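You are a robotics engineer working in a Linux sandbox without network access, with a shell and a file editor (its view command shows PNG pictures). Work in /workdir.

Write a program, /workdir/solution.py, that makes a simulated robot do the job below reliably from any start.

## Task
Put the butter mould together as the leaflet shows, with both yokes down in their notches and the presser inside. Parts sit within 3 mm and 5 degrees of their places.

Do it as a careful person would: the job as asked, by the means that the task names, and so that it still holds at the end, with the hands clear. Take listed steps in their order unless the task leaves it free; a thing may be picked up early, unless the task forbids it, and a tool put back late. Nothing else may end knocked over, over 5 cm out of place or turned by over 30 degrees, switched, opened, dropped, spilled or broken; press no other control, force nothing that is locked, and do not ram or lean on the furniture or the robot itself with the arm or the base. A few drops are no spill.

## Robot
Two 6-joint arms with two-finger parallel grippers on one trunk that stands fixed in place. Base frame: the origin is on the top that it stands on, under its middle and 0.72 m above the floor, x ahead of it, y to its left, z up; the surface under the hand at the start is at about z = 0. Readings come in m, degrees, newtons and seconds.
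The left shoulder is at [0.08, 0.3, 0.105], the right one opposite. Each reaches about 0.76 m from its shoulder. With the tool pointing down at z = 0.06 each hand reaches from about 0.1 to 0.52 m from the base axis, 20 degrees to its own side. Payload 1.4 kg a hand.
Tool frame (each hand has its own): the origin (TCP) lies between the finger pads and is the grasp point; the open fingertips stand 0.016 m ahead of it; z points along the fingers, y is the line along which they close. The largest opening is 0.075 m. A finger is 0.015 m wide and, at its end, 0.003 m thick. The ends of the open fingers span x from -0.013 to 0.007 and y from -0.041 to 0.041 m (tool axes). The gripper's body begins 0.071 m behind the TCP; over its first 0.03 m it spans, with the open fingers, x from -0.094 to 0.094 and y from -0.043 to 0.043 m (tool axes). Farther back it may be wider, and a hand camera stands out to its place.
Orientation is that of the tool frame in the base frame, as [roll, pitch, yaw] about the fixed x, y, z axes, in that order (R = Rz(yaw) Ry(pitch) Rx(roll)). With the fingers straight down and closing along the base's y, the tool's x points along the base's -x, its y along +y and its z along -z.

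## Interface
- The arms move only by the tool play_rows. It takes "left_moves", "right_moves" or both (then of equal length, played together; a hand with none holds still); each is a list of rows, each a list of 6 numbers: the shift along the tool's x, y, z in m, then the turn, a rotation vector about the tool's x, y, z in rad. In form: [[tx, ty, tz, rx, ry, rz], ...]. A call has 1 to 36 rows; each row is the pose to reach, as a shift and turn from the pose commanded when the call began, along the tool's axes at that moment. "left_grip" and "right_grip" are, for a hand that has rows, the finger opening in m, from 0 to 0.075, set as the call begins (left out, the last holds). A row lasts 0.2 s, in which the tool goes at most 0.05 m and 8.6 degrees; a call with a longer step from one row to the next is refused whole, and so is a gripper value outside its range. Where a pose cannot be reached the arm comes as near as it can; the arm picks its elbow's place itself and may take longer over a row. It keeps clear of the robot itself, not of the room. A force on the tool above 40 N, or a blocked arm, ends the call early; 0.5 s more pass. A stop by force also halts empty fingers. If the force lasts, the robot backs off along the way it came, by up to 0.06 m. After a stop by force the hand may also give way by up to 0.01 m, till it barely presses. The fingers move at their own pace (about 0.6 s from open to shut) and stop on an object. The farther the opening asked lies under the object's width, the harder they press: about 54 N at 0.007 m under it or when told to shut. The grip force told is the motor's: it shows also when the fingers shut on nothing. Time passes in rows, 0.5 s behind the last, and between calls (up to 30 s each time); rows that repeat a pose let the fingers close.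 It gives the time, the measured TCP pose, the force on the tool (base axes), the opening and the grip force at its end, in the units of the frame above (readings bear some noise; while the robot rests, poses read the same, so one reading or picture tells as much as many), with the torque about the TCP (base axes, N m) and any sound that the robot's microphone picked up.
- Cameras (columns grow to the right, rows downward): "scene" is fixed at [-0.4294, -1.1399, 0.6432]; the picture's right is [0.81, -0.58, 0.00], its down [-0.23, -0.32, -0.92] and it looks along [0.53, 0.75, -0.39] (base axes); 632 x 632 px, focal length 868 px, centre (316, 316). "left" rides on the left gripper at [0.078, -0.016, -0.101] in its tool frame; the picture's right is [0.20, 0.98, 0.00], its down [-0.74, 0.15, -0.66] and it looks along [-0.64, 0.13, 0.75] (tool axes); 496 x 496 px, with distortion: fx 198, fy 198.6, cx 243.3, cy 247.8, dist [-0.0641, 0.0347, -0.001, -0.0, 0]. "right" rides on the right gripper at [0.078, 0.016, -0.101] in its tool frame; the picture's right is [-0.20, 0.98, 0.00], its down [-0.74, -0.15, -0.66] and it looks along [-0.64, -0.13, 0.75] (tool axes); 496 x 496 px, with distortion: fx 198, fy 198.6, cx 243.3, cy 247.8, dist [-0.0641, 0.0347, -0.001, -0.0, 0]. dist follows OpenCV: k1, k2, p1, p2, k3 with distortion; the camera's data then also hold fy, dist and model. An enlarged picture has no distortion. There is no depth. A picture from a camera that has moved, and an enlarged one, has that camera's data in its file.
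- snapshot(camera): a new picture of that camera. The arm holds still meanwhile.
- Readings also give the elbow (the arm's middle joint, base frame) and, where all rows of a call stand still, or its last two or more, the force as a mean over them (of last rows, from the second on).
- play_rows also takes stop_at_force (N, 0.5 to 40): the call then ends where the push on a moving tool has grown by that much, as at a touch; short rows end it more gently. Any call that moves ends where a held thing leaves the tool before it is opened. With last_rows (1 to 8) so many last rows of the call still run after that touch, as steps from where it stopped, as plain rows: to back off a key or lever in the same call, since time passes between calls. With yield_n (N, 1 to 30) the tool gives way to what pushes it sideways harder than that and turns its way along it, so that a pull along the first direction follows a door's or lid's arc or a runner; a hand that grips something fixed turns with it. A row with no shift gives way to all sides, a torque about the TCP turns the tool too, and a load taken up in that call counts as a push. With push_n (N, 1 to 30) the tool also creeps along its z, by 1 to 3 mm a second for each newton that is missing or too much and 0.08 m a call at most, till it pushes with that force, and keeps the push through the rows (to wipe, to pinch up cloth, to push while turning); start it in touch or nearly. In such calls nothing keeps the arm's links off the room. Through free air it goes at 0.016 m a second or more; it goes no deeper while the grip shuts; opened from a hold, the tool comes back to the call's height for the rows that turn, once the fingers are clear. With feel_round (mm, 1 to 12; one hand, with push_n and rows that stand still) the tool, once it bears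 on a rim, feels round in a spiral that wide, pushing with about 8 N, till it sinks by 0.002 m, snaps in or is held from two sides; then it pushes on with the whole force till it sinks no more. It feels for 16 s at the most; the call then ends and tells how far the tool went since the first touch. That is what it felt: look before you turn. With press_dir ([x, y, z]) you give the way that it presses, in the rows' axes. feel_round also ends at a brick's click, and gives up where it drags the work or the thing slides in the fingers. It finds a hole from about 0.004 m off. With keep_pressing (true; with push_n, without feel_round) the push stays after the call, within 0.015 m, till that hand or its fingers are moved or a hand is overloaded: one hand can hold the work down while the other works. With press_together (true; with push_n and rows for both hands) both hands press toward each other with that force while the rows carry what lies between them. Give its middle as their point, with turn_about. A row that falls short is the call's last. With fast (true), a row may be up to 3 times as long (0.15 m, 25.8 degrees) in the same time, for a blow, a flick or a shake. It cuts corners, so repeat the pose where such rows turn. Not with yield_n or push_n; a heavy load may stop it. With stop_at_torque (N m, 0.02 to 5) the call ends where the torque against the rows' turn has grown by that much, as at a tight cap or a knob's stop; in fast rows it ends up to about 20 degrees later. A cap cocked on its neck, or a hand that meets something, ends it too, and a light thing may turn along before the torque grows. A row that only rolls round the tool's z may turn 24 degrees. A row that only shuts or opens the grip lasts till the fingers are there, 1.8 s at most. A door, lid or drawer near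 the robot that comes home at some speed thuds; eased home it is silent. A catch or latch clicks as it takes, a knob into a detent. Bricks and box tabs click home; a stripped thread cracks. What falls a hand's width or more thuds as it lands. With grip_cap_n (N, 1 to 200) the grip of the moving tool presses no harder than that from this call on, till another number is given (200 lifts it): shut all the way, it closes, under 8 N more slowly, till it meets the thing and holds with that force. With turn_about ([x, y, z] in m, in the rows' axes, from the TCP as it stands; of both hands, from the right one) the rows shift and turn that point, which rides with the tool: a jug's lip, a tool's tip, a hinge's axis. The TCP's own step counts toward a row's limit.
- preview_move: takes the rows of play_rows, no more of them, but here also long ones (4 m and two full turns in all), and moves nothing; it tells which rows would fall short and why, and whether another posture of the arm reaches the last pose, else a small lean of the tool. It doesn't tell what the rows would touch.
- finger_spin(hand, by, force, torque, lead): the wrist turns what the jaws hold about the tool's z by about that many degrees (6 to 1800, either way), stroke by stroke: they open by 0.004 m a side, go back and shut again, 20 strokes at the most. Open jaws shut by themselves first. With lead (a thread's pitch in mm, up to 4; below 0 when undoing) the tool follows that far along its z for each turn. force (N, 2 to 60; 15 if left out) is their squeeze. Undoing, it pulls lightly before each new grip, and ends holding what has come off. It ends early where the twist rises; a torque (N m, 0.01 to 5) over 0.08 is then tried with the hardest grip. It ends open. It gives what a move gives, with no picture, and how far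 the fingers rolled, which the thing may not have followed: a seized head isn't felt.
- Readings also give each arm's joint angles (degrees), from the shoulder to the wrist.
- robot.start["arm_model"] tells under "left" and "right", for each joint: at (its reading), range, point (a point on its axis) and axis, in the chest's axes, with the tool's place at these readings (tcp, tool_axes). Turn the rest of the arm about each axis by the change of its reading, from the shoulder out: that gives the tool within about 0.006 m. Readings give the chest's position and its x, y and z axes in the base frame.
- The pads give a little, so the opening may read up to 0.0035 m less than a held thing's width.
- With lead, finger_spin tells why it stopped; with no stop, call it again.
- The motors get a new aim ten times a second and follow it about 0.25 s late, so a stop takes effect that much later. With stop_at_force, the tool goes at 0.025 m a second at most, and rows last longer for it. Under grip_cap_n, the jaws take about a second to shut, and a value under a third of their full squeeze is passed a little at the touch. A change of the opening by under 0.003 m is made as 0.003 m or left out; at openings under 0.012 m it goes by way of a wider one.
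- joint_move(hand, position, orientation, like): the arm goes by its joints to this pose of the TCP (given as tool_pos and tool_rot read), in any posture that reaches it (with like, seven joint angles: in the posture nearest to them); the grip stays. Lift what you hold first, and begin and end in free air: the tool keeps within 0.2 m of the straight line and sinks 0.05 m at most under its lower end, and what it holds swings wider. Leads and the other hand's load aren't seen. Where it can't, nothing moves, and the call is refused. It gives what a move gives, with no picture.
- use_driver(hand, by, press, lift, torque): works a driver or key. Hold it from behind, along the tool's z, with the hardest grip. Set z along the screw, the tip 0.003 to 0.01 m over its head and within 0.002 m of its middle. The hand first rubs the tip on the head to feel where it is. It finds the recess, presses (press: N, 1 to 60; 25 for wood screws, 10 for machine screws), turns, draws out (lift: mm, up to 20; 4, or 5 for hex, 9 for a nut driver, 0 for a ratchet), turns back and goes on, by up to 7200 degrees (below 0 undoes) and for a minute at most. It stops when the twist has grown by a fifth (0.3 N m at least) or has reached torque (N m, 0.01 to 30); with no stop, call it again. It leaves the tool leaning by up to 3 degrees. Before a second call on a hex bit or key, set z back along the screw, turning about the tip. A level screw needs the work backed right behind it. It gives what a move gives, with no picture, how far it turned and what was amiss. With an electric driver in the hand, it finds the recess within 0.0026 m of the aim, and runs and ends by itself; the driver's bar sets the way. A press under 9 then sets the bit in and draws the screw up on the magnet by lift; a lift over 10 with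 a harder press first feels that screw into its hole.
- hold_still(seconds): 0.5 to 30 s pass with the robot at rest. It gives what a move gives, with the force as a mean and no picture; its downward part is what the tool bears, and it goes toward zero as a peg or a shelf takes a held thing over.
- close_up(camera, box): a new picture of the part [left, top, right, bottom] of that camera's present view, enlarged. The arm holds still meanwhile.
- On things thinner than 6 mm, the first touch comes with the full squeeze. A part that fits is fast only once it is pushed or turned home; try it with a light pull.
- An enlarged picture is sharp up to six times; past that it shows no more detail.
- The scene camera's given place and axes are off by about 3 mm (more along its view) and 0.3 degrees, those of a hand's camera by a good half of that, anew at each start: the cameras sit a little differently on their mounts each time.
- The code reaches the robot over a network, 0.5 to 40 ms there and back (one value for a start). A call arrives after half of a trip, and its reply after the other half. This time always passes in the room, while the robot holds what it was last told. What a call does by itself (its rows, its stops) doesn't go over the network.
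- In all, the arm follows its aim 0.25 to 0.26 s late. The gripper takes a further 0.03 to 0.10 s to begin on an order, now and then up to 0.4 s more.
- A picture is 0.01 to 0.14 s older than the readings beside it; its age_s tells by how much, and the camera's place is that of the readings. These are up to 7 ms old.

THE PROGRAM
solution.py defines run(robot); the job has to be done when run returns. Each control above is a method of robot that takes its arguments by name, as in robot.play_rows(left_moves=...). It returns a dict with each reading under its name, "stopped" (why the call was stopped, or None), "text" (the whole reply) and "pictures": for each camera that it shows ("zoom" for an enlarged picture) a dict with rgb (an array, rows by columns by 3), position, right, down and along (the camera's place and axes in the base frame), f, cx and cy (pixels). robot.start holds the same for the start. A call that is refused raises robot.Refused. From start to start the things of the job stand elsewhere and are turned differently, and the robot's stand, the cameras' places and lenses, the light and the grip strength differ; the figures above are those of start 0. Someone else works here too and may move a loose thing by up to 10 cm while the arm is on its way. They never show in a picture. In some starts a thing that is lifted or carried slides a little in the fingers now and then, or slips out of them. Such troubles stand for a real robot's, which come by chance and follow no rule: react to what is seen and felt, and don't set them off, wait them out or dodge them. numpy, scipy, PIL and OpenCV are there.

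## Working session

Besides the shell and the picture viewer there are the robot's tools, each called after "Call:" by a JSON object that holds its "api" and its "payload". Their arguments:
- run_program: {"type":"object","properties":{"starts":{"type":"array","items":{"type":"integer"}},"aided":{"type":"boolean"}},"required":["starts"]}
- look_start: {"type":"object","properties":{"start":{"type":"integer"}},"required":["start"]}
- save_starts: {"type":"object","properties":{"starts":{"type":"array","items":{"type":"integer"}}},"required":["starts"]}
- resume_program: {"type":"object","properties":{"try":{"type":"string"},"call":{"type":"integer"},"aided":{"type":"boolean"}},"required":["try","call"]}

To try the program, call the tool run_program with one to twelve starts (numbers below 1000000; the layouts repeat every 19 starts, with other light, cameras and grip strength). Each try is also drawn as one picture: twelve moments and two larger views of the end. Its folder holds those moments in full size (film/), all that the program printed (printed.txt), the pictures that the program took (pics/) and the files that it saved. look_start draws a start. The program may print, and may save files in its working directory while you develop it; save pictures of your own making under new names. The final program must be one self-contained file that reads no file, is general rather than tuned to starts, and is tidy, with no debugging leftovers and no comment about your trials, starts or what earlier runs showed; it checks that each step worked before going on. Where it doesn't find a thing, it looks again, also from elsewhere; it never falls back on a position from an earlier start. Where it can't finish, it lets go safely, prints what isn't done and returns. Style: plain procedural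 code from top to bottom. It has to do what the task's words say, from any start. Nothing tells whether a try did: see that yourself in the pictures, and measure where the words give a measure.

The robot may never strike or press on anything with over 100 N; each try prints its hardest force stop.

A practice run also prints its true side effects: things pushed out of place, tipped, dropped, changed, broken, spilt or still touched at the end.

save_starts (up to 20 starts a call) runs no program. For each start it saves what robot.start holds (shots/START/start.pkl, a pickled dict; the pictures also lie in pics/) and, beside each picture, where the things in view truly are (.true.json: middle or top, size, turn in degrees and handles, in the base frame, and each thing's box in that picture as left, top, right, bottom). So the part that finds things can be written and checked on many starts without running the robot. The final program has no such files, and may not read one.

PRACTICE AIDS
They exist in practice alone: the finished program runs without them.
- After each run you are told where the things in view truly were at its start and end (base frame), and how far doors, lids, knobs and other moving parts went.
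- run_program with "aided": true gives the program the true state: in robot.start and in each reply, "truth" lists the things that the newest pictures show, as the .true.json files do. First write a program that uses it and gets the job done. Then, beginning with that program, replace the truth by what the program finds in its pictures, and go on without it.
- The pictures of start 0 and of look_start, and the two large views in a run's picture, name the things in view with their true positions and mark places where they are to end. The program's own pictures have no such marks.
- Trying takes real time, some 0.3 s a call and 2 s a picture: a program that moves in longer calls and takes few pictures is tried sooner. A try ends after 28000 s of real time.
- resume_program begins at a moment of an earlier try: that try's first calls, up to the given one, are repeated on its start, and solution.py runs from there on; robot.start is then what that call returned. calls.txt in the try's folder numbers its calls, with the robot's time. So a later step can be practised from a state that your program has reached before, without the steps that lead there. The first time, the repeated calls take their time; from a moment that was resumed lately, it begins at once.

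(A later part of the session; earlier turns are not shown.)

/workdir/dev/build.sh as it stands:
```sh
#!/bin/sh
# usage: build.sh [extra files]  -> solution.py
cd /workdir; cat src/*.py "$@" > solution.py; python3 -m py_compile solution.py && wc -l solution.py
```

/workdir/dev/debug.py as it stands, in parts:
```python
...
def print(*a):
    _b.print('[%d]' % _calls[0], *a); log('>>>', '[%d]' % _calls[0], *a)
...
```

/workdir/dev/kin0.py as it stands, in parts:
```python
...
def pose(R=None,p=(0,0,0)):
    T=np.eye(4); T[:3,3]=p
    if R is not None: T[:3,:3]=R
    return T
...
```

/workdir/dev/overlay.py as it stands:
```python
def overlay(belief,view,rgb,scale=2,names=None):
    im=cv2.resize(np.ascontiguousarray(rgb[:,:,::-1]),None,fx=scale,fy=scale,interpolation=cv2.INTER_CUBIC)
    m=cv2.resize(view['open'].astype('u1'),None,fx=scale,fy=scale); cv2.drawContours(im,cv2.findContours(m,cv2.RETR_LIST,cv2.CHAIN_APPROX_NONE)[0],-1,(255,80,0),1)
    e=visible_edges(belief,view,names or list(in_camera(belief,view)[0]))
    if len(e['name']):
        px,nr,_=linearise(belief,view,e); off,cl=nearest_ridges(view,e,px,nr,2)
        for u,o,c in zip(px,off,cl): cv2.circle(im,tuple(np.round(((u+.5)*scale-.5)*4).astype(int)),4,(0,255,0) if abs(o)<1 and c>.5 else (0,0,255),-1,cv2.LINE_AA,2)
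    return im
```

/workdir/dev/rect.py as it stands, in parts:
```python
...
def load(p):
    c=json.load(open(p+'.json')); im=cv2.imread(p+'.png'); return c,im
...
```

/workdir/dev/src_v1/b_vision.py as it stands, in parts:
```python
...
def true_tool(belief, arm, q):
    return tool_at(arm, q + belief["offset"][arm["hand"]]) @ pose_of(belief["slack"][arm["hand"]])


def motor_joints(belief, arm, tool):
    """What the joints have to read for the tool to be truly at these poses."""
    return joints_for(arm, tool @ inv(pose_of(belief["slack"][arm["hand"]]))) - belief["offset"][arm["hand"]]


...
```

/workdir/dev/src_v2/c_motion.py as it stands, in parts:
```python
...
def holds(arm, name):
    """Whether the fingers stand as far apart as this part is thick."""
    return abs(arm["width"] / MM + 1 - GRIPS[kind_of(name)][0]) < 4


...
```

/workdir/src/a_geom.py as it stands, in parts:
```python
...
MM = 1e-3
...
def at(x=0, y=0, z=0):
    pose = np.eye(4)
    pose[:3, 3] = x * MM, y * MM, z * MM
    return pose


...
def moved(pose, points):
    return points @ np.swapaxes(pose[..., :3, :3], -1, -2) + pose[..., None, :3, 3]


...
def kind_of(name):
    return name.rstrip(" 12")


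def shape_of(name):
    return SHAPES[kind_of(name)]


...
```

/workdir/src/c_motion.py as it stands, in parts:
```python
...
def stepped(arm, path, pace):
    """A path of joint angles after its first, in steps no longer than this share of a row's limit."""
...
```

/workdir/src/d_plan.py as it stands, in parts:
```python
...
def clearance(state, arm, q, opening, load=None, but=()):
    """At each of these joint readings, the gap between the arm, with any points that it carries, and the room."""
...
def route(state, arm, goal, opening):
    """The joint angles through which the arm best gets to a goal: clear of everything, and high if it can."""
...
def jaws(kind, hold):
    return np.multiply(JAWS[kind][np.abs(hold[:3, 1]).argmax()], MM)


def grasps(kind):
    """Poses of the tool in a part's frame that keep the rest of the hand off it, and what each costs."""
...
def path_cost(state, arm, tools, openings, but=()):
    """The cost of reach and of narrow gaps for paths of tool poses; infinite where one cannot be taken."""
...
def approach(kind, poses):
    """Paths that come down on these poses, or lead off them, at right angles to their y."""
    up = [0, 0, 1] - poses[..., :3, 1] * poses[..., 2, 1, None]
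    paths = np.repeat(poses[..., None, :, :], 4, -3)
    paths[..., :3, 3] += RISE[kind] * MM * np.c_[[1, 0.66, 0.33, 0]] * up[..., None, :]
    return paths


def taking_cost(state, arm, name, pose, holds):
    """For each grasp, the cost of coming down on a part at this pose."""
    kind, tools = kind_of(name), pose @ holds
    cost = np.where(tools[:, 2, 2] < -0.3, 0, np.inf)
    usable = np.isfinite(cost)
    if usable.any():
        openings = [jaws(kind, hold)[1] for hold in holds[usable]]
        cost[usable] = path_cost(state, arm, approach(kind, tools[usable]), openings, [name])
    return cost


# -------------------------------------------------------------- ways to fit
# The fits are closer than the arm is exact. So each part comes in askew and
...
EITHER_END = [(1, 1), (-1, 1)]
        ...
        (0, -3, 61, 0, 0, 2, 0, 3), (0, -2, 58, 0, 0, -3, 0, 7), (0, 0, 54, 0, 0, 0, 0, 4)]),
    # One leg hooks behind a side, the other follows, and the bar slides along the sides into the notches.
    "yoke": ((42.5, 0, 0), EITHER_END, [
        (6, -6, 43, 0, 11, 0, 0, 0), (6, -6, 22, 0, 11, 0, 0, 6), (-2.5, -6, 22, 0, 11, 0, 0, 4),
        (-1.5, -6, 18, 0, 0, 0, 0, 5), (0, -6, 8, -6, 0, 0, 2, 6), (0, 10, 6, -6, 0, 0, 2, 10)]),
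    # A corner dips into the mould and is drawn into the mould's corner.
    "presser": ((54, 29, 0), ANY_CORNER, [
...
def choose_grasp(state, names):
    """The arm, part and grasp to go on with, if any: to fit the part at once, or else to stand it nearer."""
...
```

```bash
cd /workdir; cat src/f_steps.py
```

```text
# ------------------------------------------------- taking and setting down

def slide(state, arm, tools, pace=0.15):
    """Move slowly through these poses of the tool, as far as they are in reach."""
    path = motor_joints(state["belief"], arm, np.array(tools))
    glide(state, arm, [arm["q"], *path[np.isfinite(path).all(1)].clip(JOINT_LOW, JOINT_HIGH)], pace)


def rise(state, arm, height):
    tool = true_tool(state["belief"], arm, arm["q"])
    slide(state, arm, [at(z=height * share) @ tool for share in (0.2, 0.4, 0.7, 1)], 0.2)


def withdraw(state, arm):
    """Take the hand, with what it holds, straight up out of whatever it is in."""
    height = SAFE_HEIGHT - lowest(state, arm, arm["q"])
    if height > 5 * MM:
        relax(state, arm)
        rise(state, arm, height / MM)


def expect(state, arm, names):
    """Look with the hand's camera, if need be also with the scene's, and make sure that these things have not gone."""
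    before = standing(state["belief"])
    view = look(state, arm["hand"])
    seen = set(view["confirms"])
    if not seen >= set(names):
        seen |= look(state, "scene", true_tool(state["belief"], arm, arm["q"])[:3, 3])["confirms"]
    now = standing(state["belief"])
    for name in names:
        if name in now and norm((now[name] - before[name])[:3, 3]) > 20 * MM:
            raise Setback(f"{name} has been moved")
        if name not in seen:
            raise Setback(f"{name} is not seen where it should be")
    return view


def check_lie(state, view, name):
    """Make sure that a part lies the way that is believed; if not, put the belief right."""
    def support(pose):
        trial = copy.deepcopy(state["belief"])
        trial["pose"][name] = pose
        return match(trial, view, [name], state["rng"])[1][name]

    believed = state["belief"]["pose"][name]
    count, share = support(believed)
    for pose in look_alikes(name, believed):
        rests = abs(bottom_of(name, pose) - bottom_of(name, believed)) < 3 * MM
        rival_count, rival_share = support(pose)
        if rests and rival_share > 0.75 and rival_count * (rival_share - 0.6) > count * (share - 0.6) + 12:
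            put(state["belief"], name, pose, spread(2, 2, 2, 1, 1, 1))
            raise Setback(f"{name} faces the other way")
    if share < 0.6 and search_tumbled(state, view, name):
        raise Setback(f"{name} lies in another way")


def pick(state, arm, name, hold):
    """Take a part in this grasp and lift it."""
    kind = kind_of(name)
    arm["thickness"], arm["opening"] = jaws(kind, hold)

    def tools():
        return approach(kind, state["belief"]["pose"][name] @ hold)

    up = inv(tools()[-1])[:3, 2]
    upright = spin(1, np.arctan2(up[0], up[2]))

    go_to(state, arm, tools()[0], arm["opening"])
    check_lie(state, expect(state, arm, [name]), name)
    settle(state, arm, tools()[0], upright, (2, 2, 6, 1, 2, 1))
    if arm["opening"] - arm["thickness"] < 12 * MM:
        slide(state, arm, tools()[1:3])
        expect(state, arm, [name])
        settle(state, arm, tools()[2], upright, (1, 0.8, 2, 1, 2, 1))
        slide(state, arm, tools()[3:], 0.08)
    else:
        slide(state, arm, tools()[1:])
    if name in look(state, arm["hand"])["denies"]:
        raise Setback(f"{name} is not between the fingers")
    settle(state, arm, tools()[-1], upright, (2, 0.8, 1.5, 0.7, 1.5, 0.7))
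    relax(state, arm)
    set_fingers(state, arm, 0)
    if not is_holding(arm):
        set_fingers(state, arm, arm["opening"])
        raise Setback(f"the fingers did not close on {name}")
    pose = inv(true_tool(state["belief"], arm, arm["q"])) @ state["belief"]["pose"][name]
    doubt = spread(0, 1.5, 0, 0.6, 0, 0.6, inv(pose)) + held_spread(name, pose, 1.2)
    put(state["belief"], name, pose, doubt, arm["hand"])
    arm["load"], arm["tried"] = name, []
    rise(state, arm, 40)
    expect(state, arm, [name])


def take_as_seated(state, name, seat):
    """Believe a part to sit in this place on the base, with the play that it has there."""
    state["seat"][name] = seat
    put(state["belief"], name, seat, spread(0.3, 0.3, 0.2, 2.5 if kind_of(name) == "side" else 0.4, 0.1, 0.2), "base")


def let_go(state, arm, seat=None):
    """Open the hand on a part that stands on the bench or in this place on the base, and rise clear of it."""
    name, belief = arm["load"], state["belief"]
    relax(state, arm)
    if seat is None:
        pose = squared(name, held_pose(state, arm))
        put(belief, name, pose, lying_spread(pose, 3, 3))
    else:
        take_as_seated(state, name, seat)
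    arm["load"] = None
    set_fingers(state, arm, arm["opening"])
    if seat is None:
        tool = true_tool(belief, arm, arm["q"])
        slide(state, arm, [tool @ at(z=-back) for back in (10, 20, 35)], 0.2)
    rise(state, arm, RISE[kind_of(name)] if seat is not None else 30)
    state["lost"].add(name)
    state["near"][name] = standing(belief)[name][:3, 3]
    look(state, arm["hand"])
    look(state, "scene", state["near"][name])


def stand_down(state, arm, onward):
    """Set the part in the hand down on the bench, where one of the onward grasps can take it."""
    name = arm["load"]
    spot = best_spot(state, arm, name, inv(state["belief"]["pose"][name])[None], [0], onward)[2]
    if spot is None:
        raise Setback(f"there is no room to set {name} down")

    def tools():
        return approach(kind_of(name), spot @ inv(state["belief"]["pose"][name]))

    go_to(state, arm, tools()[1])
    if name not in look(state, arm["hand"])["confirms"]:
        look(state, "scene", spot[:3, 3])
    slide(state, arm, [tools()[2], at(z=8) @ tools()[3]])
    underside = state["belief"]["pose"][name] @ inv(spot) @ at(*spot[:2, 3] / MM)
    settle(state, arm, at(z=8) @ tools()[3], underside, (5, 5, 4, 0.7, 0.7, 4))
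    slide(state, arm, [at(z=-6) @ tools()[3]], 0.07)
    let_go(state, arm)


def nudge(state, name):
    """Push a part that no grasp gets at out into the open."""
    arm, tools = choose_push(state, name)
    if arm is None:
        state["lost"].add(name)
        raise Setback(f"there is no way to get at {name}")
    go_to(state, arm, tools[0], 0)
    expect(state, arm, [name])
    slide(state, arm, tools[1:3])
    settle(state, arm, tools[2], np.eye(4), (4, 4, 2, 5, 5, 5))
    state["near"][name] = tools[-1, :3, 3] * [1, 1, 0]
    forget(state["belief"], name)
    state["lost"].add(name)
    slide(state, arm, tools[3:], 0.12)


# ----------------------------------------------------------------- fitting

def seat_error(pose, seat):
    """How far a part in the base's frame is from a place: mm at its middle, and degrees."""
    middle = at(z=30)
    error = twist_of(inv(seat @ middle) @ pose @ middle)
    return error[:3] / MM, error[3:] / DEG


def lead_along(state, arm, poses, forces):
    """Lead the part in the hand through these poses in the robot's frame, pressing it down with these forces."""
    held = state["belief"]["pose"][arm["load"]]
    path = motor_joints(state["belief"], arm, poses @ inv(held))
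    if not np.isfinite(path).all():
        raise Setback(f"the {arm['hand']} arm does not reach")
    play(state, arm, leading(arm, path + [force * pressing(arm, q, held) for q, force in zip(path, forces)]))


def look_at_fit(state, arm):
    """Look at the mould after the part in the hand has been pushing against it."""
    belief = state["belief"]
    widen(belief, "base", lying_spread(belief["pose"]["base"], 4, 2))
    for side in seated(state, "side"):
        take_as_seated(state, side, state["seat"][side])
    look(state, arm["hand"])
    look(state, "scene", held_pose(state, arm)[:3, 3])


def leans(state, seat):
    """How many degrees the sides lean outward: the one ahead of a place across the mould, and the one behind it."""
    poses = [inv(seat) @ state["belief"]["pose"][side] for side in seated(state, "side")]
    ahead, behind = sorted(poses, key=lambda pose: -pose[0, 3])
    return ahead[0, 2] / DEG, -behind[0, 2] / DEG


def find_housings(state, arm, seat):
    """Wag each edge of the end in the hand along its side, midway between the two, till both have closed on it."""
    aside = 0
    for sweep in (3, 3, 4, 4, 5, 5, None):
        look_at_fit(state, arm)
        ahead, behind = leans(state, seat)
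        if ahead + behind < 1.3:
            return
        if sweep is None:
            raise Setback(f"{arm['load']} has not found both housings")
        # A side that leans as far as it can is wedged in its groove, and tells nothing of where the middle is.
        aside = np.clip(aside - 0.5 * (ahead * (ahead < 4.3) - behind * (behind < 4.3)), -2.5, 2.5)
        wagging = [at(aside + s * 33.4, 0, 52) @ turn(z=sweep * np.sin(phase)) @ at(-s * 33.4)
                   for s in BOTH for phase in np.linspace(0, 2 * np.pi, 17)[1:]]
        lead_along(state, arm, state["belief"]["pose"]["base"] @ seat @ wagging, np.zeros(len(wagging)))


def press_home(state, arm, floor):
    """Lower the part in the hand straight down from where it is, and rock it gently at the bottom."""
    start = held_pose(state, arm)
    for _ in range(6):
        top = held_pose(state, arm)[2, 3]
        if top < floor + 8 * MM:
            break
        heights = np.linspace(top, max(top - 20 * MM, floor + 3 * MM), 7)[1:]
        lead_along(state, arm, np.array([levelled(held_pose(state, arm), z) for z in heights]), np.linspace(0, 1, 6))
        if held_pose(state, arm)[2, 3] > top - 2 * MM or norm((held_pose(state, arm) - start)[:2, 3]) > 8 * MM:
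            break
    pose = held_pose(state, arm)
    rocking = [turn(1.5 * np.sin(a), 1.5 * np.sin(a + 1.6) * (0 < a < 6)) for a in np.linspace(0, 2 * np.pi, 9)]
    lead_along(state, arm, levelled(pose, max(floor, pose[2, 3] - 8 * MM)) @ rocking, np.linspace(3, 8, 9))
    relax(state, arm)


def held_firmly(state, arm):
    """Whether the grasp will do for fitting. A presser that has slid to the fingertips rolls between them."""
    return arm["load"] != "presser" or inv(state["belief"]["pose"]["presser"])[2, 3] < KNOB[2, 1]


def fit(state, arm, seat, same, mirror):
    """Lead the part in the hand along its way into its place, and make sure that it is down in it."""
    name = arm["load"]
    kind = kind_of(name)
    start = seat @ way_of(kind, mirror)[0][0] @ same
    point = same @ at(*np.multiply(WAYS[kind][0], (*mirror, 1)))
    above = max(SAFE_HEIGHT - start[2, 3] - 10 * MM, 0) / MM

    def hovering(height=0):
        return at(z=height) @ state["belief"]["pose"]["base"] @ start @ inv(state["belief"]["pose"][name])

    go_to(state, arm, hovering(above))
    if above:
        expect(state, arm, ["base", name])
        slide(state, arm, [hovering(above * share) for share in (0.7, 0.4, 0.2, 0)], 0.2)
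    expect(state, arm, ["base", name])
    look(state, "scene", held_pose(state, arm)[:3, 3])
    for _ in range(3):
        before = arm["q"]
        error = settle(state, arm, hovering(), state["belief"]["pose"][name] @ point, (1.5, 1, 3, 1, 0.7, 0.4))
        if norm(arm["q"] - before) < 1.5 * DEG:
            break
        expect(state, arm, ["base", name])
    if error > 3:
        raise Setback(f"{name} could not be lined up")
    if not held_firmly(state, arm):
        raise Setback(f"{name} has slid in the fingers")
    poses, forces = way_of(kind, mirror, True)
    lead_along(state, arm, state["belief"]["pose"]["base"] @ seat @ poses @ same, forces)
    if kind == "end":
        find_housings(state, arm, seat @ same)
    press_home(state, arm, seat[2, 3])
    look_at_fit(state, arm)
    shift, lean = seat_error(inv(state["belief"]["pose"]["base"]) @ held_pose(state, arm), seat @ same)
    if "base" in state["lost"] or norm(shift[:2]) > 5 or abs(shift[2]) > 5 or abs(lean[1]) > 3:
        raise Setback(f"{name} did not go home")


def deliver(state, arm):
    """Put the part in the hand into its place; or stand it down for a new grasp, at the latest after two tries."""
    name = arm["load"]
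    if len(arm["tried"]) < 2 and held_firmly(state, arm):
        choices, costs = fitting_costs(state, arm, name, inv(state["belief"]["pose"][name])[None], 15)
        costs = costs[:, 0] + [2 * arm["tried"].count(index) for index in range(len(choices))]
        if kind_of(name) == "yoke":
            # The first leg draws its side upright; the second needs its side to be so already.
            costs += [0.4 * max(leans(state, seat)[mirror[0] > 0], 0) for seat, _, mirror in choices]
        if np.isfinite(costs.min()):
            arm["tried"].append(costs.argmin())
            seat, same, mirror = choices[costs.argmin()]
            fit(state, arm, seat, same, mirror)
            let_go(state, arm, seat @ same)
            return
    stand_down(state, arm, onward_costs(state, name))


# ----------------------------------------------------------------- the job

def missing(state):
    """The parts that are not in their places, in the leaflet's order."""
    return [name for kind in SEATS for name in THINGS if kind_of(name) == kind and name not in seated(state, kind)]


def check_seated(state, name):
    """Look for a part that was not seen after it was let go; if no view shows it in its place, take it to be loose."""
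    try:
        seek(state, name)
    except Setback:
        put(state["belief"], name, standing(state["belief"])[name], spread(2, 2, 5, 2, 2, 2))
        raise


def inspect(state):
    """Look down on the finished mould. If that raises no doubt, take the hands away and give True."""
    view = overlook(state, state["belief"]["pose"]["base"][:3, 3])
    state["lost"] |= view["denies"] & {"yoke 1", "yoke 2", "presser"} - view["confirms"]
    if "base" not in view["confirms"] or state["lost"]:
        return False
    park(state)
    return True


def go_on(state):
    """Take the next step from how things stand. True when there is none left."""
    for arm in state["arms"].values():
        withdraw(state, arm)
    if not state["surveyed"]:
        survey(state)
    names = missing(state)
    names = [name for name in names if kind_of(name) == kind_of(names[0])]
    busy = [arm for arm in state["arms"].values() if arm["load"]]
    unseen = [name for kind in SEATS for name in seated(state, kind) if name in state["lost"]]
    fallen = [name for name in THINGS if name not in state["belief"]["pose"]]
    if fallen or "base" in state["lost"]:
        seek(state, [*fallen, "base"][0])
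    elif names and not busy and state["lost"] >= set(names):
        seek(state, names[0])
    elif unseen:
        check_seated(state, unseen[0])
    elif busy and busy[0]["load"] in names:
        deliver(state, busy[0])
    elif busy:
        stand_down(state, busy[0], onward_costs(state, busy[0]["load"]))
    elif names:
        names = [name for name in names if name not in state["lost"]]
        choice = choose_grasp(state, names)
        if choice:
            pick(state, *choice)
        else:
            nudge(state, names[0])
    else:
        return inspect(state)
    return False


def new_state(robot):
    arms = {hand: new_arm(robot.start, hand) for hand in HANDS}
    state = {"robot": robot, "arms": arms, "belief": new_belief(arms), "rng": np.random.default_rng(0),
             "lenses": robot.start["pictures"], "surveyed": False, "near": {}, "hint": {}, "seat": {},
             "tried": [], "setbacks": 0}
    for arm in arms.values():
        anchor(state, arm)
    return state


def work(state):
    """Go on step by step, till all is done or setbacks keep coming without any gain."""
    fewest = len(THINGS)
    for _ in range(140):
        try:
            if go_on(state):
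                return True
        except Exception as trouble:
            print(f"Setback: {trouble}")
            state["setbacks"] += 1
        if len(missing(state)) < fewest:
            fewest, state["setbacks"] = len(missing(state)), 0
        if state["setbacks"] > 11:
            break
    return False


def put_away(state, arm):
    """Stand what the hand holds on the bench; failing that, lower it where it is till it touches, and let go."""
    try:
        withdraw(state, arm)
        stand_down(state, arm, {arm["hand"]: grasps(kind_of(arm["load"]))[1]})
    except Exception:
        if arm["load"]:
            points = moved(held_pose(state, arm), shape_of(arm["load"])["skin"])
            rise(state, arm, (lookup(relief(state["belief"]), relief_cells(points)) - points[:, 2]).max() / MM)
            let_go(state, arm)


def give_up(state):
    """Leave the bench safely, with empty hands."""
    for arm in state["arms"].values():
        try:
            if arm["load"]:
                put_away(state, arm)
            withdraw(state, arm)
            park(state, *set(HANDS) - {arm["hand"]})
        except Exception as trouble:
            print(f"Setback: {trouble}")


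def run(robot):
    state = new_state(robot)
    if work(state):
        print("The mould is put together.")
    else:
        give_up(state)
        print("Not done:", ", ".join(missing(state)) or "the last check of the mould")
```

```bash
cd /workdir; cp -r src dev/src_v10; python - <<'E'
import sys; sys.path.insert(0,'dev')
p='src/d_plan.py'
s=open(p).read()
old='''    # One leg hooks behind a side, the other follows, and the bar slides along the sides into the notches.
    "yoke": ((42.5, 0, 0), EITHER_END, [
        (6, -6, 43, 0, 11, 0, 0, 0), (6, -6, 22, 0, 11, 0, 0, 6), (-2.5, -6, 22, 0, 11, 0, 0, 4),
        (-1.5, -6, 18, 0, 0, 0, 0, 5), (0, -6, 8, -6, 0, 0, 2, 6), (0, 10, 6, -6, 0, 0, 2, 10)]),
'''
new='''    # One leg hooks behind a side, the other follows, and the bar, tipped, slides along the sides into the notches.
    "yoke": ((42.5, 0, 0), EITHER_END, [
        (6, -6, 43, 0, 11, 0, 0, 0), (6, -6, 22, 0, 11, 0, 0, 6), (-2.5, -6, 22, 0, 11, 0, 0, 4),
        (-1.5, -6, 18, 0, 0, 0, 0, 5), (0, -11, 7, -18, 0, 0, 2, 6), (0, 2, 3, -18, 0, 0, 2, 10),
        (0, 5, 2, -2, 0, 0, 3, 7)]),
'''
assert old in s
open(p,'w').write(s.replace(old,new))
E
cat dev/yokeways; cat dev/x_yoke2.py; grep -n "STANCES" -B3 -A10 src/a_geom.py | head -60; ls runs | tail -30
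```

```text
(lambda head: {'n': 8, 'seed': 2, 'state': '/workdir/runs/037_start2011/fit304.pkl', 'sd': [.6, 1.5, 2.2, .6], 'ways': {
 'old': head + [(0, -6, 8, -6, 0, 0, 2, 6), (0, 10, 6, -6, 0, 0, 2, 10)],
 't12': head + [(0, -9, 7, -12, 0, 0, 2, 6), (0, 5, 4, -12, 0, 0, 2, 10), (0, 5, 2, -2, 0, 0, 3, 5)],
 't18': head + [(0, -11, 7, -18, 0, 0, 2, 6), (0, 2, 3, -18, 0, 0, 2, 10), (0, 5, 2, -2, 0, 0, 3, 7)],
}})([(6, -6, 43, 0, 11, 0, 0, 0), (6, -6, 22, 0, 11, 0, 0, 6), (-2.5, -6, 22, 0, 11, 0, 0, 4), (-1.5, -6, 18, 0, 0, 0, 0, 5)])


# ===== yoke way trials from a saved moment (practice only) =====
_V = eval(open('/workdir/dev/yokeways').read())
def run(robot):
    global way_of
    state = undump(robot, _V['state'])
    for a in state['arms'].values(): take_readings(a, robot.start) if a['hand'] + '_tool_pos' in robot.start else None
    arm = [a for a in state['arms'].values() if a['load']][0]; name = arm['load']
    choices, costs = fitting_costs(state, arm, name, inv(state["belief"]["pose"][name])[None], 15)
    order = [i for i in np.argsort(costs[:, 0]) if np.isfinite(costs[i, 0])][:_V.get('choices', 2)]
    w0 = way_of; rng = np.random.default_rng(_V.get('seed', 0))
    point, mirrors, _ = WAYS['yoke']
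    for k in range(_V['n']):
        e = rng.normal(size=4) * _V['sd']; err = at(*e[:3]) @ turn(z=e[3])
        for key, steps in _V['ways'].items():
            if not arm['load']: return
            WAYS['yoke'] = (point, mirrors, steps)
            way_of = lambda kind, mirror, every=False: (lambda p, f: (err @ p, f))(*w0(kind, mirror, every))
            b0 = state['belief']['pose']['base']; ch = choices[order[k % len(order)]]
            try: fit(state, arm, *ch); res = 'ok'
            except Setback as s: res = str(s)
            if not arm['load']: return
            sh, le = seat_error(inv(state["belief"]["pose"]["base"]) @ held_pose(state, arm), ch[0] @ ch[1])
            log('TRIAL', key, ch[2], e.round(1), 'base %.1f' % (norm((b0 - state['belief']['pose']['base'])[:2, 3]) * 1e3), sh, res)
            withdraw(state, arm)
270-FLAT, ON_END = [turn(x=90), turn(x=-90)], [turn(y=90), turn(y=-90)]
271-ON_KNOB = [turn(x=102), turn(x=-102), turn(y=118.5), turn(y=-118.5)]
272-LYING = {"side": [FLAT], "end": [FLAT + ON_END], "yoke": [ON_END, [*FLAT, turn(x=180)]], "presser": [ON_KNOB]}
273:STANCES = {kind: [[laid(kind, rotation) for rotation in level] for level in [[turn()], *LYING[kind]]] for kind in LYING}
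274-
275-
276-def squared(name, pose):
277-    """The nearest pose in which a part rests squarely on the bench."""
278:    stance = max(sum(STANCES[kind_of(name)], []), key=lambda stance: stance[2, :3] @ pose[2, :3])
279-    return levelled(pose @ inv(stance), 0) @ stance
280-
281-
282-def look_alikes(name, pose):
283-    middle = shape_of(name)["middle"]
284-    return [pose @ middle @ rotation @ inv(middle) for rotation in ALIKE[kind_of(name)]]
285-
286-
287-# One finger in the tool's frame, from its inner face outward.
288-FINGER = np.array([[x, y, z] for x, thick, z in [(7, 4, 17), (-9, 4, 17), (20, 17, -55), (22, 17, -72),
036_start2002
036_start2003
036_start2004
036_start2005
036_start2006
036_start2007
036_start2008
036_start2009
036_start2010
036_start2011
036_start2012
037_start1004
037_start1007
037_start2001
037_start2006
037_start2009
037_start2011
038_start2011
039_start2011
040_start2001
040_start2002
040_start2006
040_start2007
041_start2001
041_start2002
041_start2004
041_start2006
041_start2007
041_start2011
042_start2011
```

```bash
cd /workdir; cat dev/debug.py; cat dev/lg.sh; d=$(ls -d runs/*041*2006*); cut -c1-170 $d/printed.txt | grep -n "Setback\|pick\|stand\|let_go\|nudge" | tail -30
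```

```text
# ===== development patch =====
import time as _time, pickle as _pickle, builtins as _b
np.set_printoptions(precision=1, suppress=True, linewidth=200)
exec(open('/workdir/dev/overlay.py').read())
_n = [0]; _calls = [0]
def log(*a):
    with open('log.txt', 'a') as f: _b.print(*a, file=f)
def print(*a):
    _b.print('[%d]' % _calls[0], *a); log('>>>', '[%d]' % _calls[0], *a)
class _Counted:
    def __init__(s, r): s.r = r; s.start = r.start; s.Refused = r.Refused; s.truth = None; s.places = {}
    def __getattr__(s, k):
        f = getattr(s.r, k)
        def g(**kw):
            _calls[0] += 1; r = f(**kw); s.reply = r
            if r.get('truth'): s.truth = r['truth']
            odd = [l[:160] for l in r['text'].split('\n') if 'short' in l or 'thud' in l or 'sound' in l.lower()]
            if r.get('stopped') or odd: print('  !!', k, r.get('stopped'), odd[:2])
            return r
        return g
_new_state = new_state
def new_state(robot): return _new_state(_Counted(robot))
_update = update
def update(state, view):
    _pickle.dump(({k: v for k, v in state.items() if k in ('belief', 'rng', 'surveyed', 'arms', 'lost', 'trusted')}, view['camera'], _calls[0], state['robot'].truth), open('u%03d.pkl' % (_n[0] + 1), 'wb'))
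    return _update(state, view)
_KIND = (('base', 'base'), ('side', 'side'), (' end', 'end'), ('yoke', 'yoke'), ('press', 'presser'))
def truth_errors(state):
    b = state['belief']; P = standing(b); out = []; E = []
    for a in state['arms'].values():
        if a['load']: P[a['load']] = held_pose(state, a)
    for t in state['robot'].truth or []:
        k = [k for key, k in _KIND if key in t['name']]
        if not k: continue
        c = [(moved(T, shape_of(n)['bounds'].mean(1)[None])[0] - t['centre'], n) for n, T in P.items() if kind_of(n) == k[0]]
        if c:
            e, n = min(c, key=lambda x: norm(x[0])); E.append((n, e, np.array(t['centre']), t['tilt']))
    E = [x for x in E if x[0] not in state['lost']]
    if not E: return ''
    near = [e for n, e, c, _ in E if n == 'base' and norm(e) < .012] or [np.median([e for n, e, c, _ in E], 0)]
    for n, e, c, tilt in E:
        d = e - near[0] * [1, 1, 0]
        if b['on'][n] in HANDS: d = d @ P[n][:3, :3]
        if norm(d) > (.0025 if b['on'][n] else .009): out.append('%s%s' % (n.replace(' ', ''), (d * 1e3).round().astype(int)))
        bt = np.degrees(np.arccos(P[n][2, 2].clip(-1, 1)))
        if abs(tilt - bt) > 2 or tilt > 1 and b['on'][n] == 'base': out.append('%s-tilt%d/%d' % (n.replace(' ', ''), tilt, round(bt)))
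    return ' ERR ' + ' '.join(out) if out else ''
_look = look
def look(state, camera, *a):
    t = _time.time(); view = _look(state, camera, *a); _n[0] += 1
    rgb = (view['colours'] - 12).clip(0, 255).astype('u1')
    cv2.imwrite('v%03d.jpg' % _n[0], overlay(state['belief'], view, rgb, 1.6 if rgb.shape[0] < 560 else 1.25))
    log('  look', _n[0], 'c%d' % _calls[0], camera, ' '.join('%s:%d/%.2f' % (k.replace(' ', ''), *v) for k, v in view['seen'].items() if v[0] > 15 and (v[1] < .6 or k == 'base' or state['belief']['on'].get(k) in HANDS)),
        'LOST %s' % sorted(state['lost']) if state['lost'] else '', truth_errors(state) if state['surveyed'] else '')
    return view
def dump(state, name):
    _pickle.dump({k: v for k, v in state.items() if k != 'robot'}, open(name + '.pkl', 'wb'))
def undump(robot, path):
    state = _pickle.load(open(path, 'rb')); state['robot'] = _Counted(robot)
    state.setdefault('lost', set()); state.setdefault('hint', {}); state.setdefault('near', {}); state.setdefault('tried', []); state.setdefault('setbacks', 0)
    for a in state['arms'].values(): a.setdefault('tried', [])
    return state
_seat = [None]
def rep(state, arm, tag):
    if not _seat[0] or not arm['load']: return
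    seat, same, (sx, sy) = _seat[0]; p = at(*np.multiply(WAYS[kind_of(arm['load'])][0], (sx, sy, 1)))
    e = twist_of(inv(state['belief']['pose']['base'] @ seat @ p) @ held_pose(state, arm) @ same @ p) * (sx, sy, 1, sy, sx, sx * sy)
    log('     ', tag, e[:3] * 1e3, np.degrees(e[3:]), 'F', state['robot'].reply.get(arm['hand'] + '_wrist_force', ''))
_fit = fit
def fit(state, arm, seat, same, mirror):
    dump(state, 'fit%03d' % _calls[0]); log(' fit', arm['load'], 'call', _calls[0], arm['hand'], mirror, 'hold', inv(state['belief']['pose'][arm['load']])[:3, 3] * 1e3)
    _seat[0] = (seat, same, mirror); b0 = state['belief']['pose']['base']
    try: _fit(state, arm, seat, same, mirror)
    finally:
        rep(state, arm, 'end')
        e = twist_of(inv(b0) @ state['belief']['pose']['base']); log('  base moved', e[:2] * 1e3, '%.1f' % np.degrees(e[5]), 'q', np.degrees(arm['q']).round())
        _seat[0] = None
_lead_along = lead_along
STEPWISE = False
def lead_along(state, arm, poses, forces):
    k = kind_of(arm['load'])
    if len(poses) == sum(s[7] for s in WAYS[k][2]) and np.ptp(poses[:, 2, 3]) > .005:
        rep(state, arm, 'hover')
        if STEPWISE:
            held = state["belief"]["pose"][arm["load"]]; i = 0
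            path = motor_joints(state["belief"], arm, poses @ inv(held))
            aims = leading(arm, path + np.array([force * pressing(arm, q, held) for q, force in zip(path, forces)]))
            for st in WAYS[k][2][1:]:
                play(state, arm, aims[i:i + st[7]]); i += st[7]; rep(state, arm, st[:7])
            return
    _lead_along(state, arm, poses, forces); rep(state, arm, 'led')
def _timed(f):
    def g(*a, **k):
        t = _time.time(); r = f(*a, **k)
        if _time.time() - t > 3: log('  (%s %.1fs)' % (f.__name__, _time.time() - t))
        return r
    return g
choose_grasp = _timed(choose_grasp); route = _timed(route); best_spot = _timed(best_spot); search_upright = _timed(search_upright)
_settle = settle
def settle(state, arm, tool, point, tol):
    r = _settle(state, arm, tool, point, tol)
    e = twist_of(inv(true_tool(state["belief"], arm, arm["q"]) @ point) @ tool @ point)
    if r > 1.5: log('  settle', e[:3] * 1e3, np.degrees(e[3:]))
    return r
_go_on = go_on
def go_on(state):
    dump(state, 'st%03d' % _calls[0])
    try: return _go_on(state)
    except Setback: raise
    except Exception:
        import traceback; print('BUG', traceback.format_exc()); raise
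_pick = pick
def pick(state, arm, name, hold):
    log('TAKE', name, arm['hand'], 'call', _calls[0], hold[:3, 3] * 1e3, hold[:3, 2]); return _pick(state, arm, name, hold)
_stand_down = stand_down
def stand_down(state, arm, *a):
    log('STAND', arm['load'], 'call', _calls[0]); return _stand_down(state, arm, *a)
_leans = leans
def leans(state, seat):
    r = _leans(state, seat)
    if _seat[0]: log('      leans %.1f %.1f' % r)
    return r
_update2 = update
def update(state, view):
    before = dict(state['belief']['pose']); _update2(state, view)
    for n, p in before.items():
        d = twist_of(inv(p) @ state['belief']['pose'][n]) * [1e3, 1e3, 1e3, 57, 57, 57]
        if state['surveyed'] and (norm(d[:3]) > (2.8 if state['belief']['on'][n] else 7) or abs(d[4:]).max() > 3): log('   SHIFTED', n, 'held' if state['belief']['on'][n] in HANDS else '', d)
_search = search_tumbled
def search_tumbled(state, view, name, *a):
    t = _time.time(); r = _search(state, view, name, *a)
    if r:
        p = state['belief']['pose'][name]; log('   FOUND', name, (p @ shape_of(name)['middle'])[:3, 3] * 1e3, 'up', p[2, :3] * 10, '%.1fs' % (_time.time() - t))
    else: log('   sought', name, 'near', state['near'][name] * 1e3, '%.1fs' % (_time.time() - t))
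    return r
_nudge = nudge
def nudge(state, name):
    log('NUDGE', name, 'call', _calls[0]); return _nudge(state, name)
#!/bin/sh
# lg.sh run : condensed log
grep -v " led \| hover " /workdir/runs/$1/log.txt | sed 's/ F .*//; s/ERR *$//' | awk '/^  look/ && !/ERR|LOST|SHIFT/ {next} {print}' | cut -c1-${2:-140}
2:[400] Setback: yoke 2 has left the fingers
3:[425] Setback: yoke 2 is not found
5:[506] Setback: the right arm was stopped: stopped in row 30 (right hand): the force on the tool passed its limit at 40 N (the readings are from after the stop); the comma
6:[512] Setback: yoke 2 is not seen where it should be
7:[538] Setback: yoke 2 is not seen where it should be
```

```bash
cd /workdir; d=runs/041_start2006; ls $d | grep "^st" | tail -22 | tr '\n' ' '; grep -n "TAKE\|STAND\|>>>\|FOUND" $d/log.txt | cut -c1-170 | tail -26; cat dev/lib.py; sed -n 225,317p src/a_geom.py
```

```text
st139.pkl st149.pkl st169.pkl st177.pkl st386.pkl st396.pkl st400.pkl st425.pkl st435.pkl st449.pkl st462.pkl st474.pkl st489.pkl st501.pkl st506.pkl st512.pkl st520.pkl st538.pkl st556.pkl st568.pkl st670.pkl st679.pkl 98:TAKE yoke 1 right call 169 [ 0.   0.  44.4] [ 0.1  0.  -1. ]
288:TAKE yoke 2 left call 386 [ 0.   0.  42.8] [-0.6  0.  -0.8]
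292:STAND yoke 2 call 398
293:>>> [399]   !! play_rows stopped in row 14 (left hand): the held thing left the tool; the commanded pose is now the measured one ['heard: thud']
294:>>> [400] Setback: yoke 2 has left the fingers
301:   FOUND yoke 2 [479.7 541.7   7. ] up [  0. -10.  -0.] 2.4s
321:>>> [425] Setback: yoke 2 is not found
322:TAKE yoke 2 left call 425 [ -0.6 -11.9  30. ] [ 0.6  0.8 -0. ]
326:STAND yoke 2 call 437
330:TAKE yoke 2 left call 451 [ 0.   0.  42.8] [ 0.6 -0.  -0.8]
334:STAND yoke 2 call 464
338:TAKE yoke 2 left call 476 [ 0.   0.  43.7] [ 0.5 -0.  -0.8]
342:STAND yoke 2 call 491
346:TAKE yoke 2 right call 503 [ 0.   0.  42.8] [ 0.6 -0.  -0.8]
347:>>> [505]   !! play_rows stopped in row 30 (right hand): the force on the tool passed its limit at 40 N (the readings are from after the stop); the commanded pose is 
348:>>> [506] Setback: the right arm was stopped: stopped in row 30 (right hand): the force on the tool passed its limit at 40 N (the readings are from after the stop); t
349:TAKE yoke 2 right call 508 [ 0.   0.  42.8] [ 0.6  0.  -0.8]
354:>>> [512] Setback: yoke 2 is not seen where it should be
357:   FOUND yoke 2 [ 211.7 -149.7   19. ] up [ -0.   0. -10.] 3.0s
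360:TAKE yoke 2 left call 520 [30.6 -0.  19.1] [-0.6 -0.   0.8]
367:>>> [538] Setback: yoke 2 is not seen where it should be
368:STAND yoke 2 call 540
373:TAKE yoke 2 right call 556 [ 0.   0.  42.8] [-0.6  0.  -0.8]
457:STAND yoke 2 call 659
462:TAKE yoke 2 right call 670 [ 0.   0.  42.8] [-0.6  0.  -0.8]
590:>>> [811] The mould is put together.
import glob,pickle,json,sys,os,time
src=''.join(open(f).read() for f in sorted(glob.glob('/workdir/src/*.py')))
exec(compile(src,'src','exec'))
np.set_printoptions(precision=2,suppress=True,linewidth=200)
def overlay(belief,view,rgb,scale=2,names=None):
    im=cv2.resize(np.ascontiguousarray(rgb[:,:,::-1]),None,fx=scale,fy=scale,interpolation=cv2.INTER_CUBIC)
    m=cv2.resize(view['open'].astype('u1'),None,fx=scale,fy=scale); cv2.drawContours(im,cv2.findContours(m,cv2.RETR_LIST,cv2.CHAIN_APPROX_NONE)[0],-1,(255,80,0),1)
    e=visible_edges(belief,view,names or list(in_camera(belief,view)[0]))
    if len(e['name']):
        px,nr,_=linearise(belief,view,e); off,cl=nearest_ridges(view,e,px,nr,2)
        for u,o,c in zip(px,off,cl): cv2.circle(im,tuple(np.round(((u+.5)*scale-.5)*4).astype(int)),4,(0,255,0) if abs(o)<1 and c>.5 else (0,0,255),-1,cv2.LINE_AA,2)
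    return im
def truth_poses(truth):
    B={}; n={}
    for t in truth:
        c=t['centre']; nm=t['name']; a=t['yaw']
        for key,k,z,da in(('base','base',0,0),('side','side',8,0),(' end','end',8,90),('yoke','yoke',0,90),('press','presser',0,0),('leaf','leaflet',0,0)):
            if key in nm: B.setdefault(k,[]).append(at(c[0]*1e3,c[1]*1e3,z)@turn(z=a+da))
    return B
from PIL import Image
def load_look(run,n,offset=0):
    st,cam,call,truth=pickle.load(open('/workdir/runs/%s/u%03d.pkl'%(run,n),'rb'))
    fs=sorted(glob.glob('/workdir/runs/%s/pics/*_zoom.png'%run))
    f=sorted(fs,key=lambda x:int(os.path.basename(x).split('_')[0]))[n-1]
    pic=json.load(open(f[:-4]+'.json')); pic['rgb']=np.array(Image.open(f).convert('RGB'))
    st.setdefault('lost',set()); st.setdefault('hint',{})
    return st,cam,pic,truth
THINGS = ("base", "side rack", "end rack", "leaflet", "presser",
          "side 1", "side 2", "end 1", "end 2", "yoke 1", "yoke 2")
FIXED = ("side rack", "end rack", "leaflet")
IN_RACK = {"side rack": {"side 1": at(0, 28, 8), "side 2": at(0, -28, 8)},
           "end rack": {"end 1": at(0, 26, 8), "end 2": at(0, -26, 8)}}
LEAFLET_LEAN = turn(x=60, z=-90)
KNOB = np.array([span(0, 14), span(0, 14), [78, 94]]) * MM
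HOLLOW = np.array([block(112, 62, 85)]) * MM
WORKSPACE = np.array([[[0, 620], [-740, 740], [-10, 200]]]) * MM

# The places of the parts in the base's frame, in the leaflet's order. The
# sides' housings look inward.
SEATS = {
    "side": [turn(z=a) @ at(0, 36, 12) for a in (0, 180)],
    "end": [turn(z=a) @ at(0, 60, 12) for a in (90, 270)],
    "yoke": [turn(z=a) @ at(0, 78, 57) for a in (90, 270)],
    "presser": [at(z=22)],
}
# Turns that leave a part looking the same.
SAME = {"side": [turn()], "end": [turn(), turn(z=180)], "yoke": [turn(), turn(z=180)],
        "presser": [turn(), turn(z=180)]}
# Turns about its middle that leave a part's outline much the same.
ALIKE = {"side": [turn(z=180), turn(x=180), turn(y=180)], "end": [turn(y=90)], "yoke": [turn(x=180)], "presser": []}


def kind_of(name):
    return name.rstrip(" 12")


def shape_of(name):
    return SHAPES[kind_of(name)]


def bottom_of(name, pose):
    """The height of a thing's lowest point."""
    return moved(pose, shape_of(name)["skin"])[..., 2].min(-1)


def laid(kind, rotation, point=(0, 0, 0)):
    """The pose of a part that rests on the bench turned like this, with this point of it over the origin."""
    x, y, _ = rotation[:3, :3] @ point
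    return at(-x, -y, -bottom_of(kind, rotation) / MM) @ rotation


# How a part may stand or lie on the bench, by how many new grasps it takes to get it upright.
FLAT, ON_END = [turn(x=90), turn(x=-90)], [turn(y=90), turn(y=-90)]
ON_KNOB = [turn(x=102), turn(x=-102), turn(y=118.5), turn(y=-118.5)]
LYING = {"side": [FLAT], "end": [FLAT + ON_END], "yoke": [ON_END, [*FLAT, turn(x=180)]], "presser": [ON_KNOB]}
STANCES = {kind: [[laid(kind, rotation) for rotation in level] for level in [[turn()], *LYING[kind]]] for kind in LYING}


def squared(name, pose):
    """The nearest pose in which a part rests squarely on the bench."""
    stance = max(sum(STANCES[kind_of(name)], []), key=lambda stance: stance[2, :3] @ pose[2, :3])
    return levelled(pose @ inv(stance), 0) @ stance


def look_alikes(name, pose):
    middle = shape_of(name)["middle"]
    return [pose @ middle @ rotation @ inv(middle) for rotation in ALIKE[kind_of(name)]]


# One finger in the tool's frame, from its inner face outward.
FINGER = np.array([[x, y, z] for x, thick, z in [(7, 4, 17), (-9, 4, 17), (20, 17, -55), (22, 17, -72),
                                                 (-44, 12, -42), (-70, 17, -68)]
                   for y in (0, thick)]) * MM

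# The arm as balls (x, y, z, radius) in the frames that arm_frames() gives.
FINGER_BALLS = np.array([[x, radius, z, radius] for z, back, front, radius in
                         [(14, -7, 5, 2), (4, -13, 6, 2.6), (-6, -18, 7, 3.3), (-18, -25, 9, 4.2),
                          (-30, -32, 10, 5), (-44, -40, 12, 6), (-58, -53, 14, 7)]
                         for x in np.linspace(back, front, int((front - back) / 14) + 2)]) * MM
LINK_BALLS = [np.array(balls) * MM for balls in (
    [[0, 0, z, 45] for z in (120, 155, 190, 225, 264)],
    [[-40, 0, 0, 50]] + [[-60, 0, z, 40] for z in (35, 70, 105, 140, 175, 210, 245)],
    [[0, 0, -35, 42], [0, 0, 0, 40], [-35, 0, 0, 40], [-65, 0, 0, 40]],
    [[x, y, -78, 14] for x in np.linspace(-82, 6, 5) for y in np.linspace(-43, 43, 5)]
    + [[-44, 0, z, 34] for z in (-105, -135)]
    + [[0, 0, -128, 16], [25, 0, -124, 16], [52, 0, -120, 18], [85, 0, -110, 30]])]
TRUNK = at(z=110) @ turn(y=-20)
TRUNK_BALLS = np.array([[0, 0, 0.05, 0.06], *([*moved(TRUNK, [[0, 0, z]])[0], 0.03] for z in np.arange(0, 0.55, 0.02))])


def fingers(opening):
    return [(FINGER + [0, opening / 2, 0]) * [1, s, 1] for s in BOTH]


def arm_balls(arm, q, opening):
    """Middles, at joint angles q, and radii of the balls that cover the arm."""
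    both = [(FINGER_BALLS + [0, opening / 2, 0, 0]) * [1, s, 1, 1] for s in BOTH]
    links = LINK_BALLS[:3] + [np.vstack(LINK_BALLS[3:] + both)]
    middles = [moved(frame, balls[:, :3]) for frame, balls in zip(arm_frames(arm, q), links)]
    return np.concatenate(middles, -2), np.vstack(links)[:, 3]
```

```bash
cd /workdir; cat > dev/t_hit.py <<'E'
exec(open('/workdir/dev/lib.py').read())
state=pickle.load(open('/workdir/runs/041_start2006/st501.pkl','rb'))
b=state['belief']; name='yoke 2'
print(b['pose'][name]*[1,1,1,1e3])
arm,name,hold=choose_grasp(state,[name])
print(arm['hand'],hold)
th,op=jaws('yoke',hold)
T=approach('yoke',b['pose'][name]@hold)
print(T[:,:3,3]*1e3, T[0,:3,:3])
q=motor_joints(b,arm,T)
print('clear with', clearance(state,arm,q,op)*1e3,'without',clearance(state,arm,q,op,but=[name])*1e3)
for k in range(3):
  path=route(state,arm,q[0],max(arm['width'],op))
  line=stepped(arm,[arm['q'],*path],0.8)
  print((clearance(state,arm,line,op)*1e3).round())
  print((true_tool(b,arm,line)[:,:3,3]*1e3).round()[-8:])
E
python dev/t_hit.py; sed -n 340,352p runs/041_start2006/log.txt | cut -c1-200
```

```text
[[  -0.     -0.66   -0.75  280.5 ]
 [   0.     -0.75    0.66 -210.75]
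 [  -1.      0.      0.     54.49]
 [   0.      0.      0.   1000.  ]]
right [[ 0.77 -0.    0.64  0.  ]
 [-0.   -1.   -0.    0.  ]
 [ 0.64  0.   -0.77  0.04]
 [ 0.    0.    0.    1.  ]]
[[ 248.45 -182.33   94.55]
 [ 248.45 -182.34   80.95]
 [ 248.44 -182.34   67.75]
 [ 248.44 -182.34   54.55]] [[-0.48  0.66  0.57]
 [ 0.43  0.75 -0.51]
 [-0.77 -0.   -0.64]]
clear with [7.99 7.99 7.99 7.99] without [57.2  56.71 43.51 30.31]
[ 44.  53.  60.  65.  68.  69.  68.  68.  69.  72.  76.  81.  87.  93. 100. 105. 107. 107. 107. 107. 102.  85.  69.  57.  47.  38.  33.   8.   8.]
[[ 290. -239.  203.]
 [ 279. -223.  192.]
 [ 266. -210.  181.]
 [ 253. -198.  170.]
 [ 241. -188.  160.]
 [ 228. -180.  151.]
 [ 239. -179.  123.]
 [ 248. -182.   95.]]
[ 44.  53.  60.  65.  68.  69.  68.  68.  69.  72.  76.  81.  87.  93. 100. 105. 107. 107. 107. 107. 102.  85.  69.  57.  47.  38.  33.   8.   8.]
[[ 290. -239.  203.]
 [ 279. -223.  192.]
 [ 266. -210.  181.]
 [ 253. -198.  170.]
 [ 241. -188.  160.]
 [ 228. -180.  151.]
 [ 239. -179.  123.]
 [ 248. -182.   95.]]
[ 44.  53.  60.  65.  68.  69.  68.  68.  69.  72.  76.  81.  87.  93. 100. 105. 107. 107. 107. 107. 102.  85.  69.  57.  47.  38.  33.   8.   8.]
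[[ 290. -239.  203.]
 [ 279. -223.  192.]
 [ 266. -210.  181.]
 [ 253. -198.  170.]
 [ 241. -188.  160.]
 [ 228. -180.  151.]
 [ 239. -179.  123.]
 [ 248. -182.   95.]]
  look 173 c481 left base:82/0.89  
  look 174 c489 left base:74/0.93 yoke2:42/0.95  
STAND yoke 2 call 491
  look 175 c493 left base:130/0.87 yoke2:36/0.89  
  look 176 c500 left base:136/0.90  
  look 177 c501 scene base:130/0.82 side2:62/0.39  
TAKE yoke 2 right call 503 [ 0.   0.  42.8] [ 0.6 -0.  -0.8]
>>> [505]   !! play_rows stopped in row 30 (right hand): the force on the tool passed its limit at 40 N (the readings are from after the stop); the commanded pose is now the measured one []
>>> [506] Setback: the right arm was stopped: stopped in row 30 (right hand): the force on the tool passed its limit at 40 N (the readings are from after the stop); the commanded pose is now the measu
TAKE yoke 2 right call 508 [ 0.   0.  42.8] [ 0.6  0.  -0.8]
   sought yoke 2 near [ 266.3 -198.1   54.5] 2.1s
  look 178 c511 right base:230/0.84 yoke2:128/0.08 LOST ['yoke 2'] 
   sought yoke 2 near [ 266.3 -198.1   54.5] 2.1s
```

```bash
cd /workdir; python - <<'E'
p='src/d_plan.py'
s=open(p).read()
old=s[s.index('def taking_cost('):s.index('# -------------------------------------------------------------- ways to fit')]
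new='''def descent(name, pose, holds):
    """The paths on which the tool comes down into these grasps on a part, each from above the part's top."""
    paths = approach(kind_of(name), pose @ holds)
    top = moved(pose, shape_of(name)["skin"])[:, 2].max()
    paths[..., 0, 2, 3] = paths[..., 0, 2, 3].clip(top + 24 * MM)
    return paths


def taking_cost(state, arm, name, pose, holds):
    """For each grasp, the cost of coming down on a part at this pose."""
    cost = np.where((pose @ holds)[:, 2, 2] < -0.3, 0, np.inf)
    usable = np.isfinite(cost)
    if usable.any():
        openings = [jaws(kind_of(name), hold)[1] for hold in holds[usable]]
        cost[usable] = path_cost(state, arm, descent(name, pose, holds[usable]), openings, [name])
    return cost


'''
s=s.replace(old,new); open(p,'w').write(s)
p='src/f_steps.py'
s=open(p).read()
old='''    kind = kind_of(name)
    arm["thickness"], arm["opening"] = jaws(kind, hold)

    def tools():
        return approach(kind, state["belief"]["pose"][name] @ hold)
'''
new='''    arm["thickness"], arm["opening"] = jaws(kind_of(name), hold)

    def tools():
        return descent(name, state["belief"]["pose"][name], hold)
'''
assert old in s
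s=s.replace(old,new); open(p,'w').write(s)
E
sed -n '/^def pick/,/^def take_as/p' src/f_steps.py | grep -n "kind"
sed -i 's/^T=approach.*/T=descent(name,b["pose"][name],hold)/' dev/t_hit.py; python dev/t_hit.py | head -24
python - <<'E'
exec(open('/workdir/dev/lib.py').read())
# does the new start differ from the old for upright parts?
for name,z in (('side 1',8),('end 1',8),('yoke 1',0),('presser',0)):
    H=grasps(kind_of(name))[0]; P=at(300,0,z); ok=(P@H)[:,2,2]<-0.3
    d=descent(name,P,H[ok])-approach(kind_of(name),P@H[ok]); print(name,ok.sum(),(abs(d).max((1,2,3))>0).sum(),abs(d).max()*1e3)
E
```

```text
3:    arm["thickness"], arm["opening"] = jaws(kind_of(name), hold)
[[  -0.     -0.66   -0.75  280.5 ]
 [   0.     -0.75    0.66 -210.75]
 [  -1.      0.      0.     54.49]
 [   0.      0.      0.   1000.  ]]
right [[-0.77  0.    0.64  0.  ]
 [ 0.    1.    0.    0.  ]
 [-0.64  0.   -0.77  0.04]
 [ 0.    0.    0.    1.  ]]
[[ 248.45 -182.33  133.04]
 [ 248.45 -182.34   80.95]
 [ 248.44 -182.34   67.75]
 [ 248.44 -182.34   54.55]] [[ 0.48 -0.66  0.57]
 [-0.43 -0.75 -0.51]
 [ 0.77  0.   -0.64]]
clear with [11.87  7.99  7.99  7.99] without [70.25 49.88 41.19 27.99]
[43. 42. 42. 41. 41. 41. 42. 43. 43. 45. 46. 47. 49. 51. 53. 56. 58. 61. 64. 66. 69. 69. 64. 60. 56. 53. 54. 55. 53. 47. 43. 40. 39. 39. 39. 12.]
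[[ 274. -255.  165.]
 [ 271. -243.  164.]
 [ 268. -231.  164.]
 [ 264. -218.  164.]
 [ 260. -206.  163.]
 [ 255. -194.  163.]
 [ 248. -182.  163.]
 [ 248. -182.  133.]]
side 1 96 0 0.0
end 1 126 0 0.0
yoke 1 22 0 0.0
presser 214 0 0.0
```

```bash
cd /workdir; dev/build.sh; python dev/unused.py; awk 'length>120' solution.py | wc -l; grep -n "open(\|pickle\|truth\|print(" solution.py; cp solution.py dev/solution_043.py
```

```text
2150 solution.py
unused top: ['run'] dups []
long 0 120
0
2111:            print(f"Setback: {trouble}")
2141:            print(f"Setback: {trouble}")
2147:        print("The mould is put together.")
2150:        print("Not done:", ", ".join(missing(state)) or "the last check of the mould")
```

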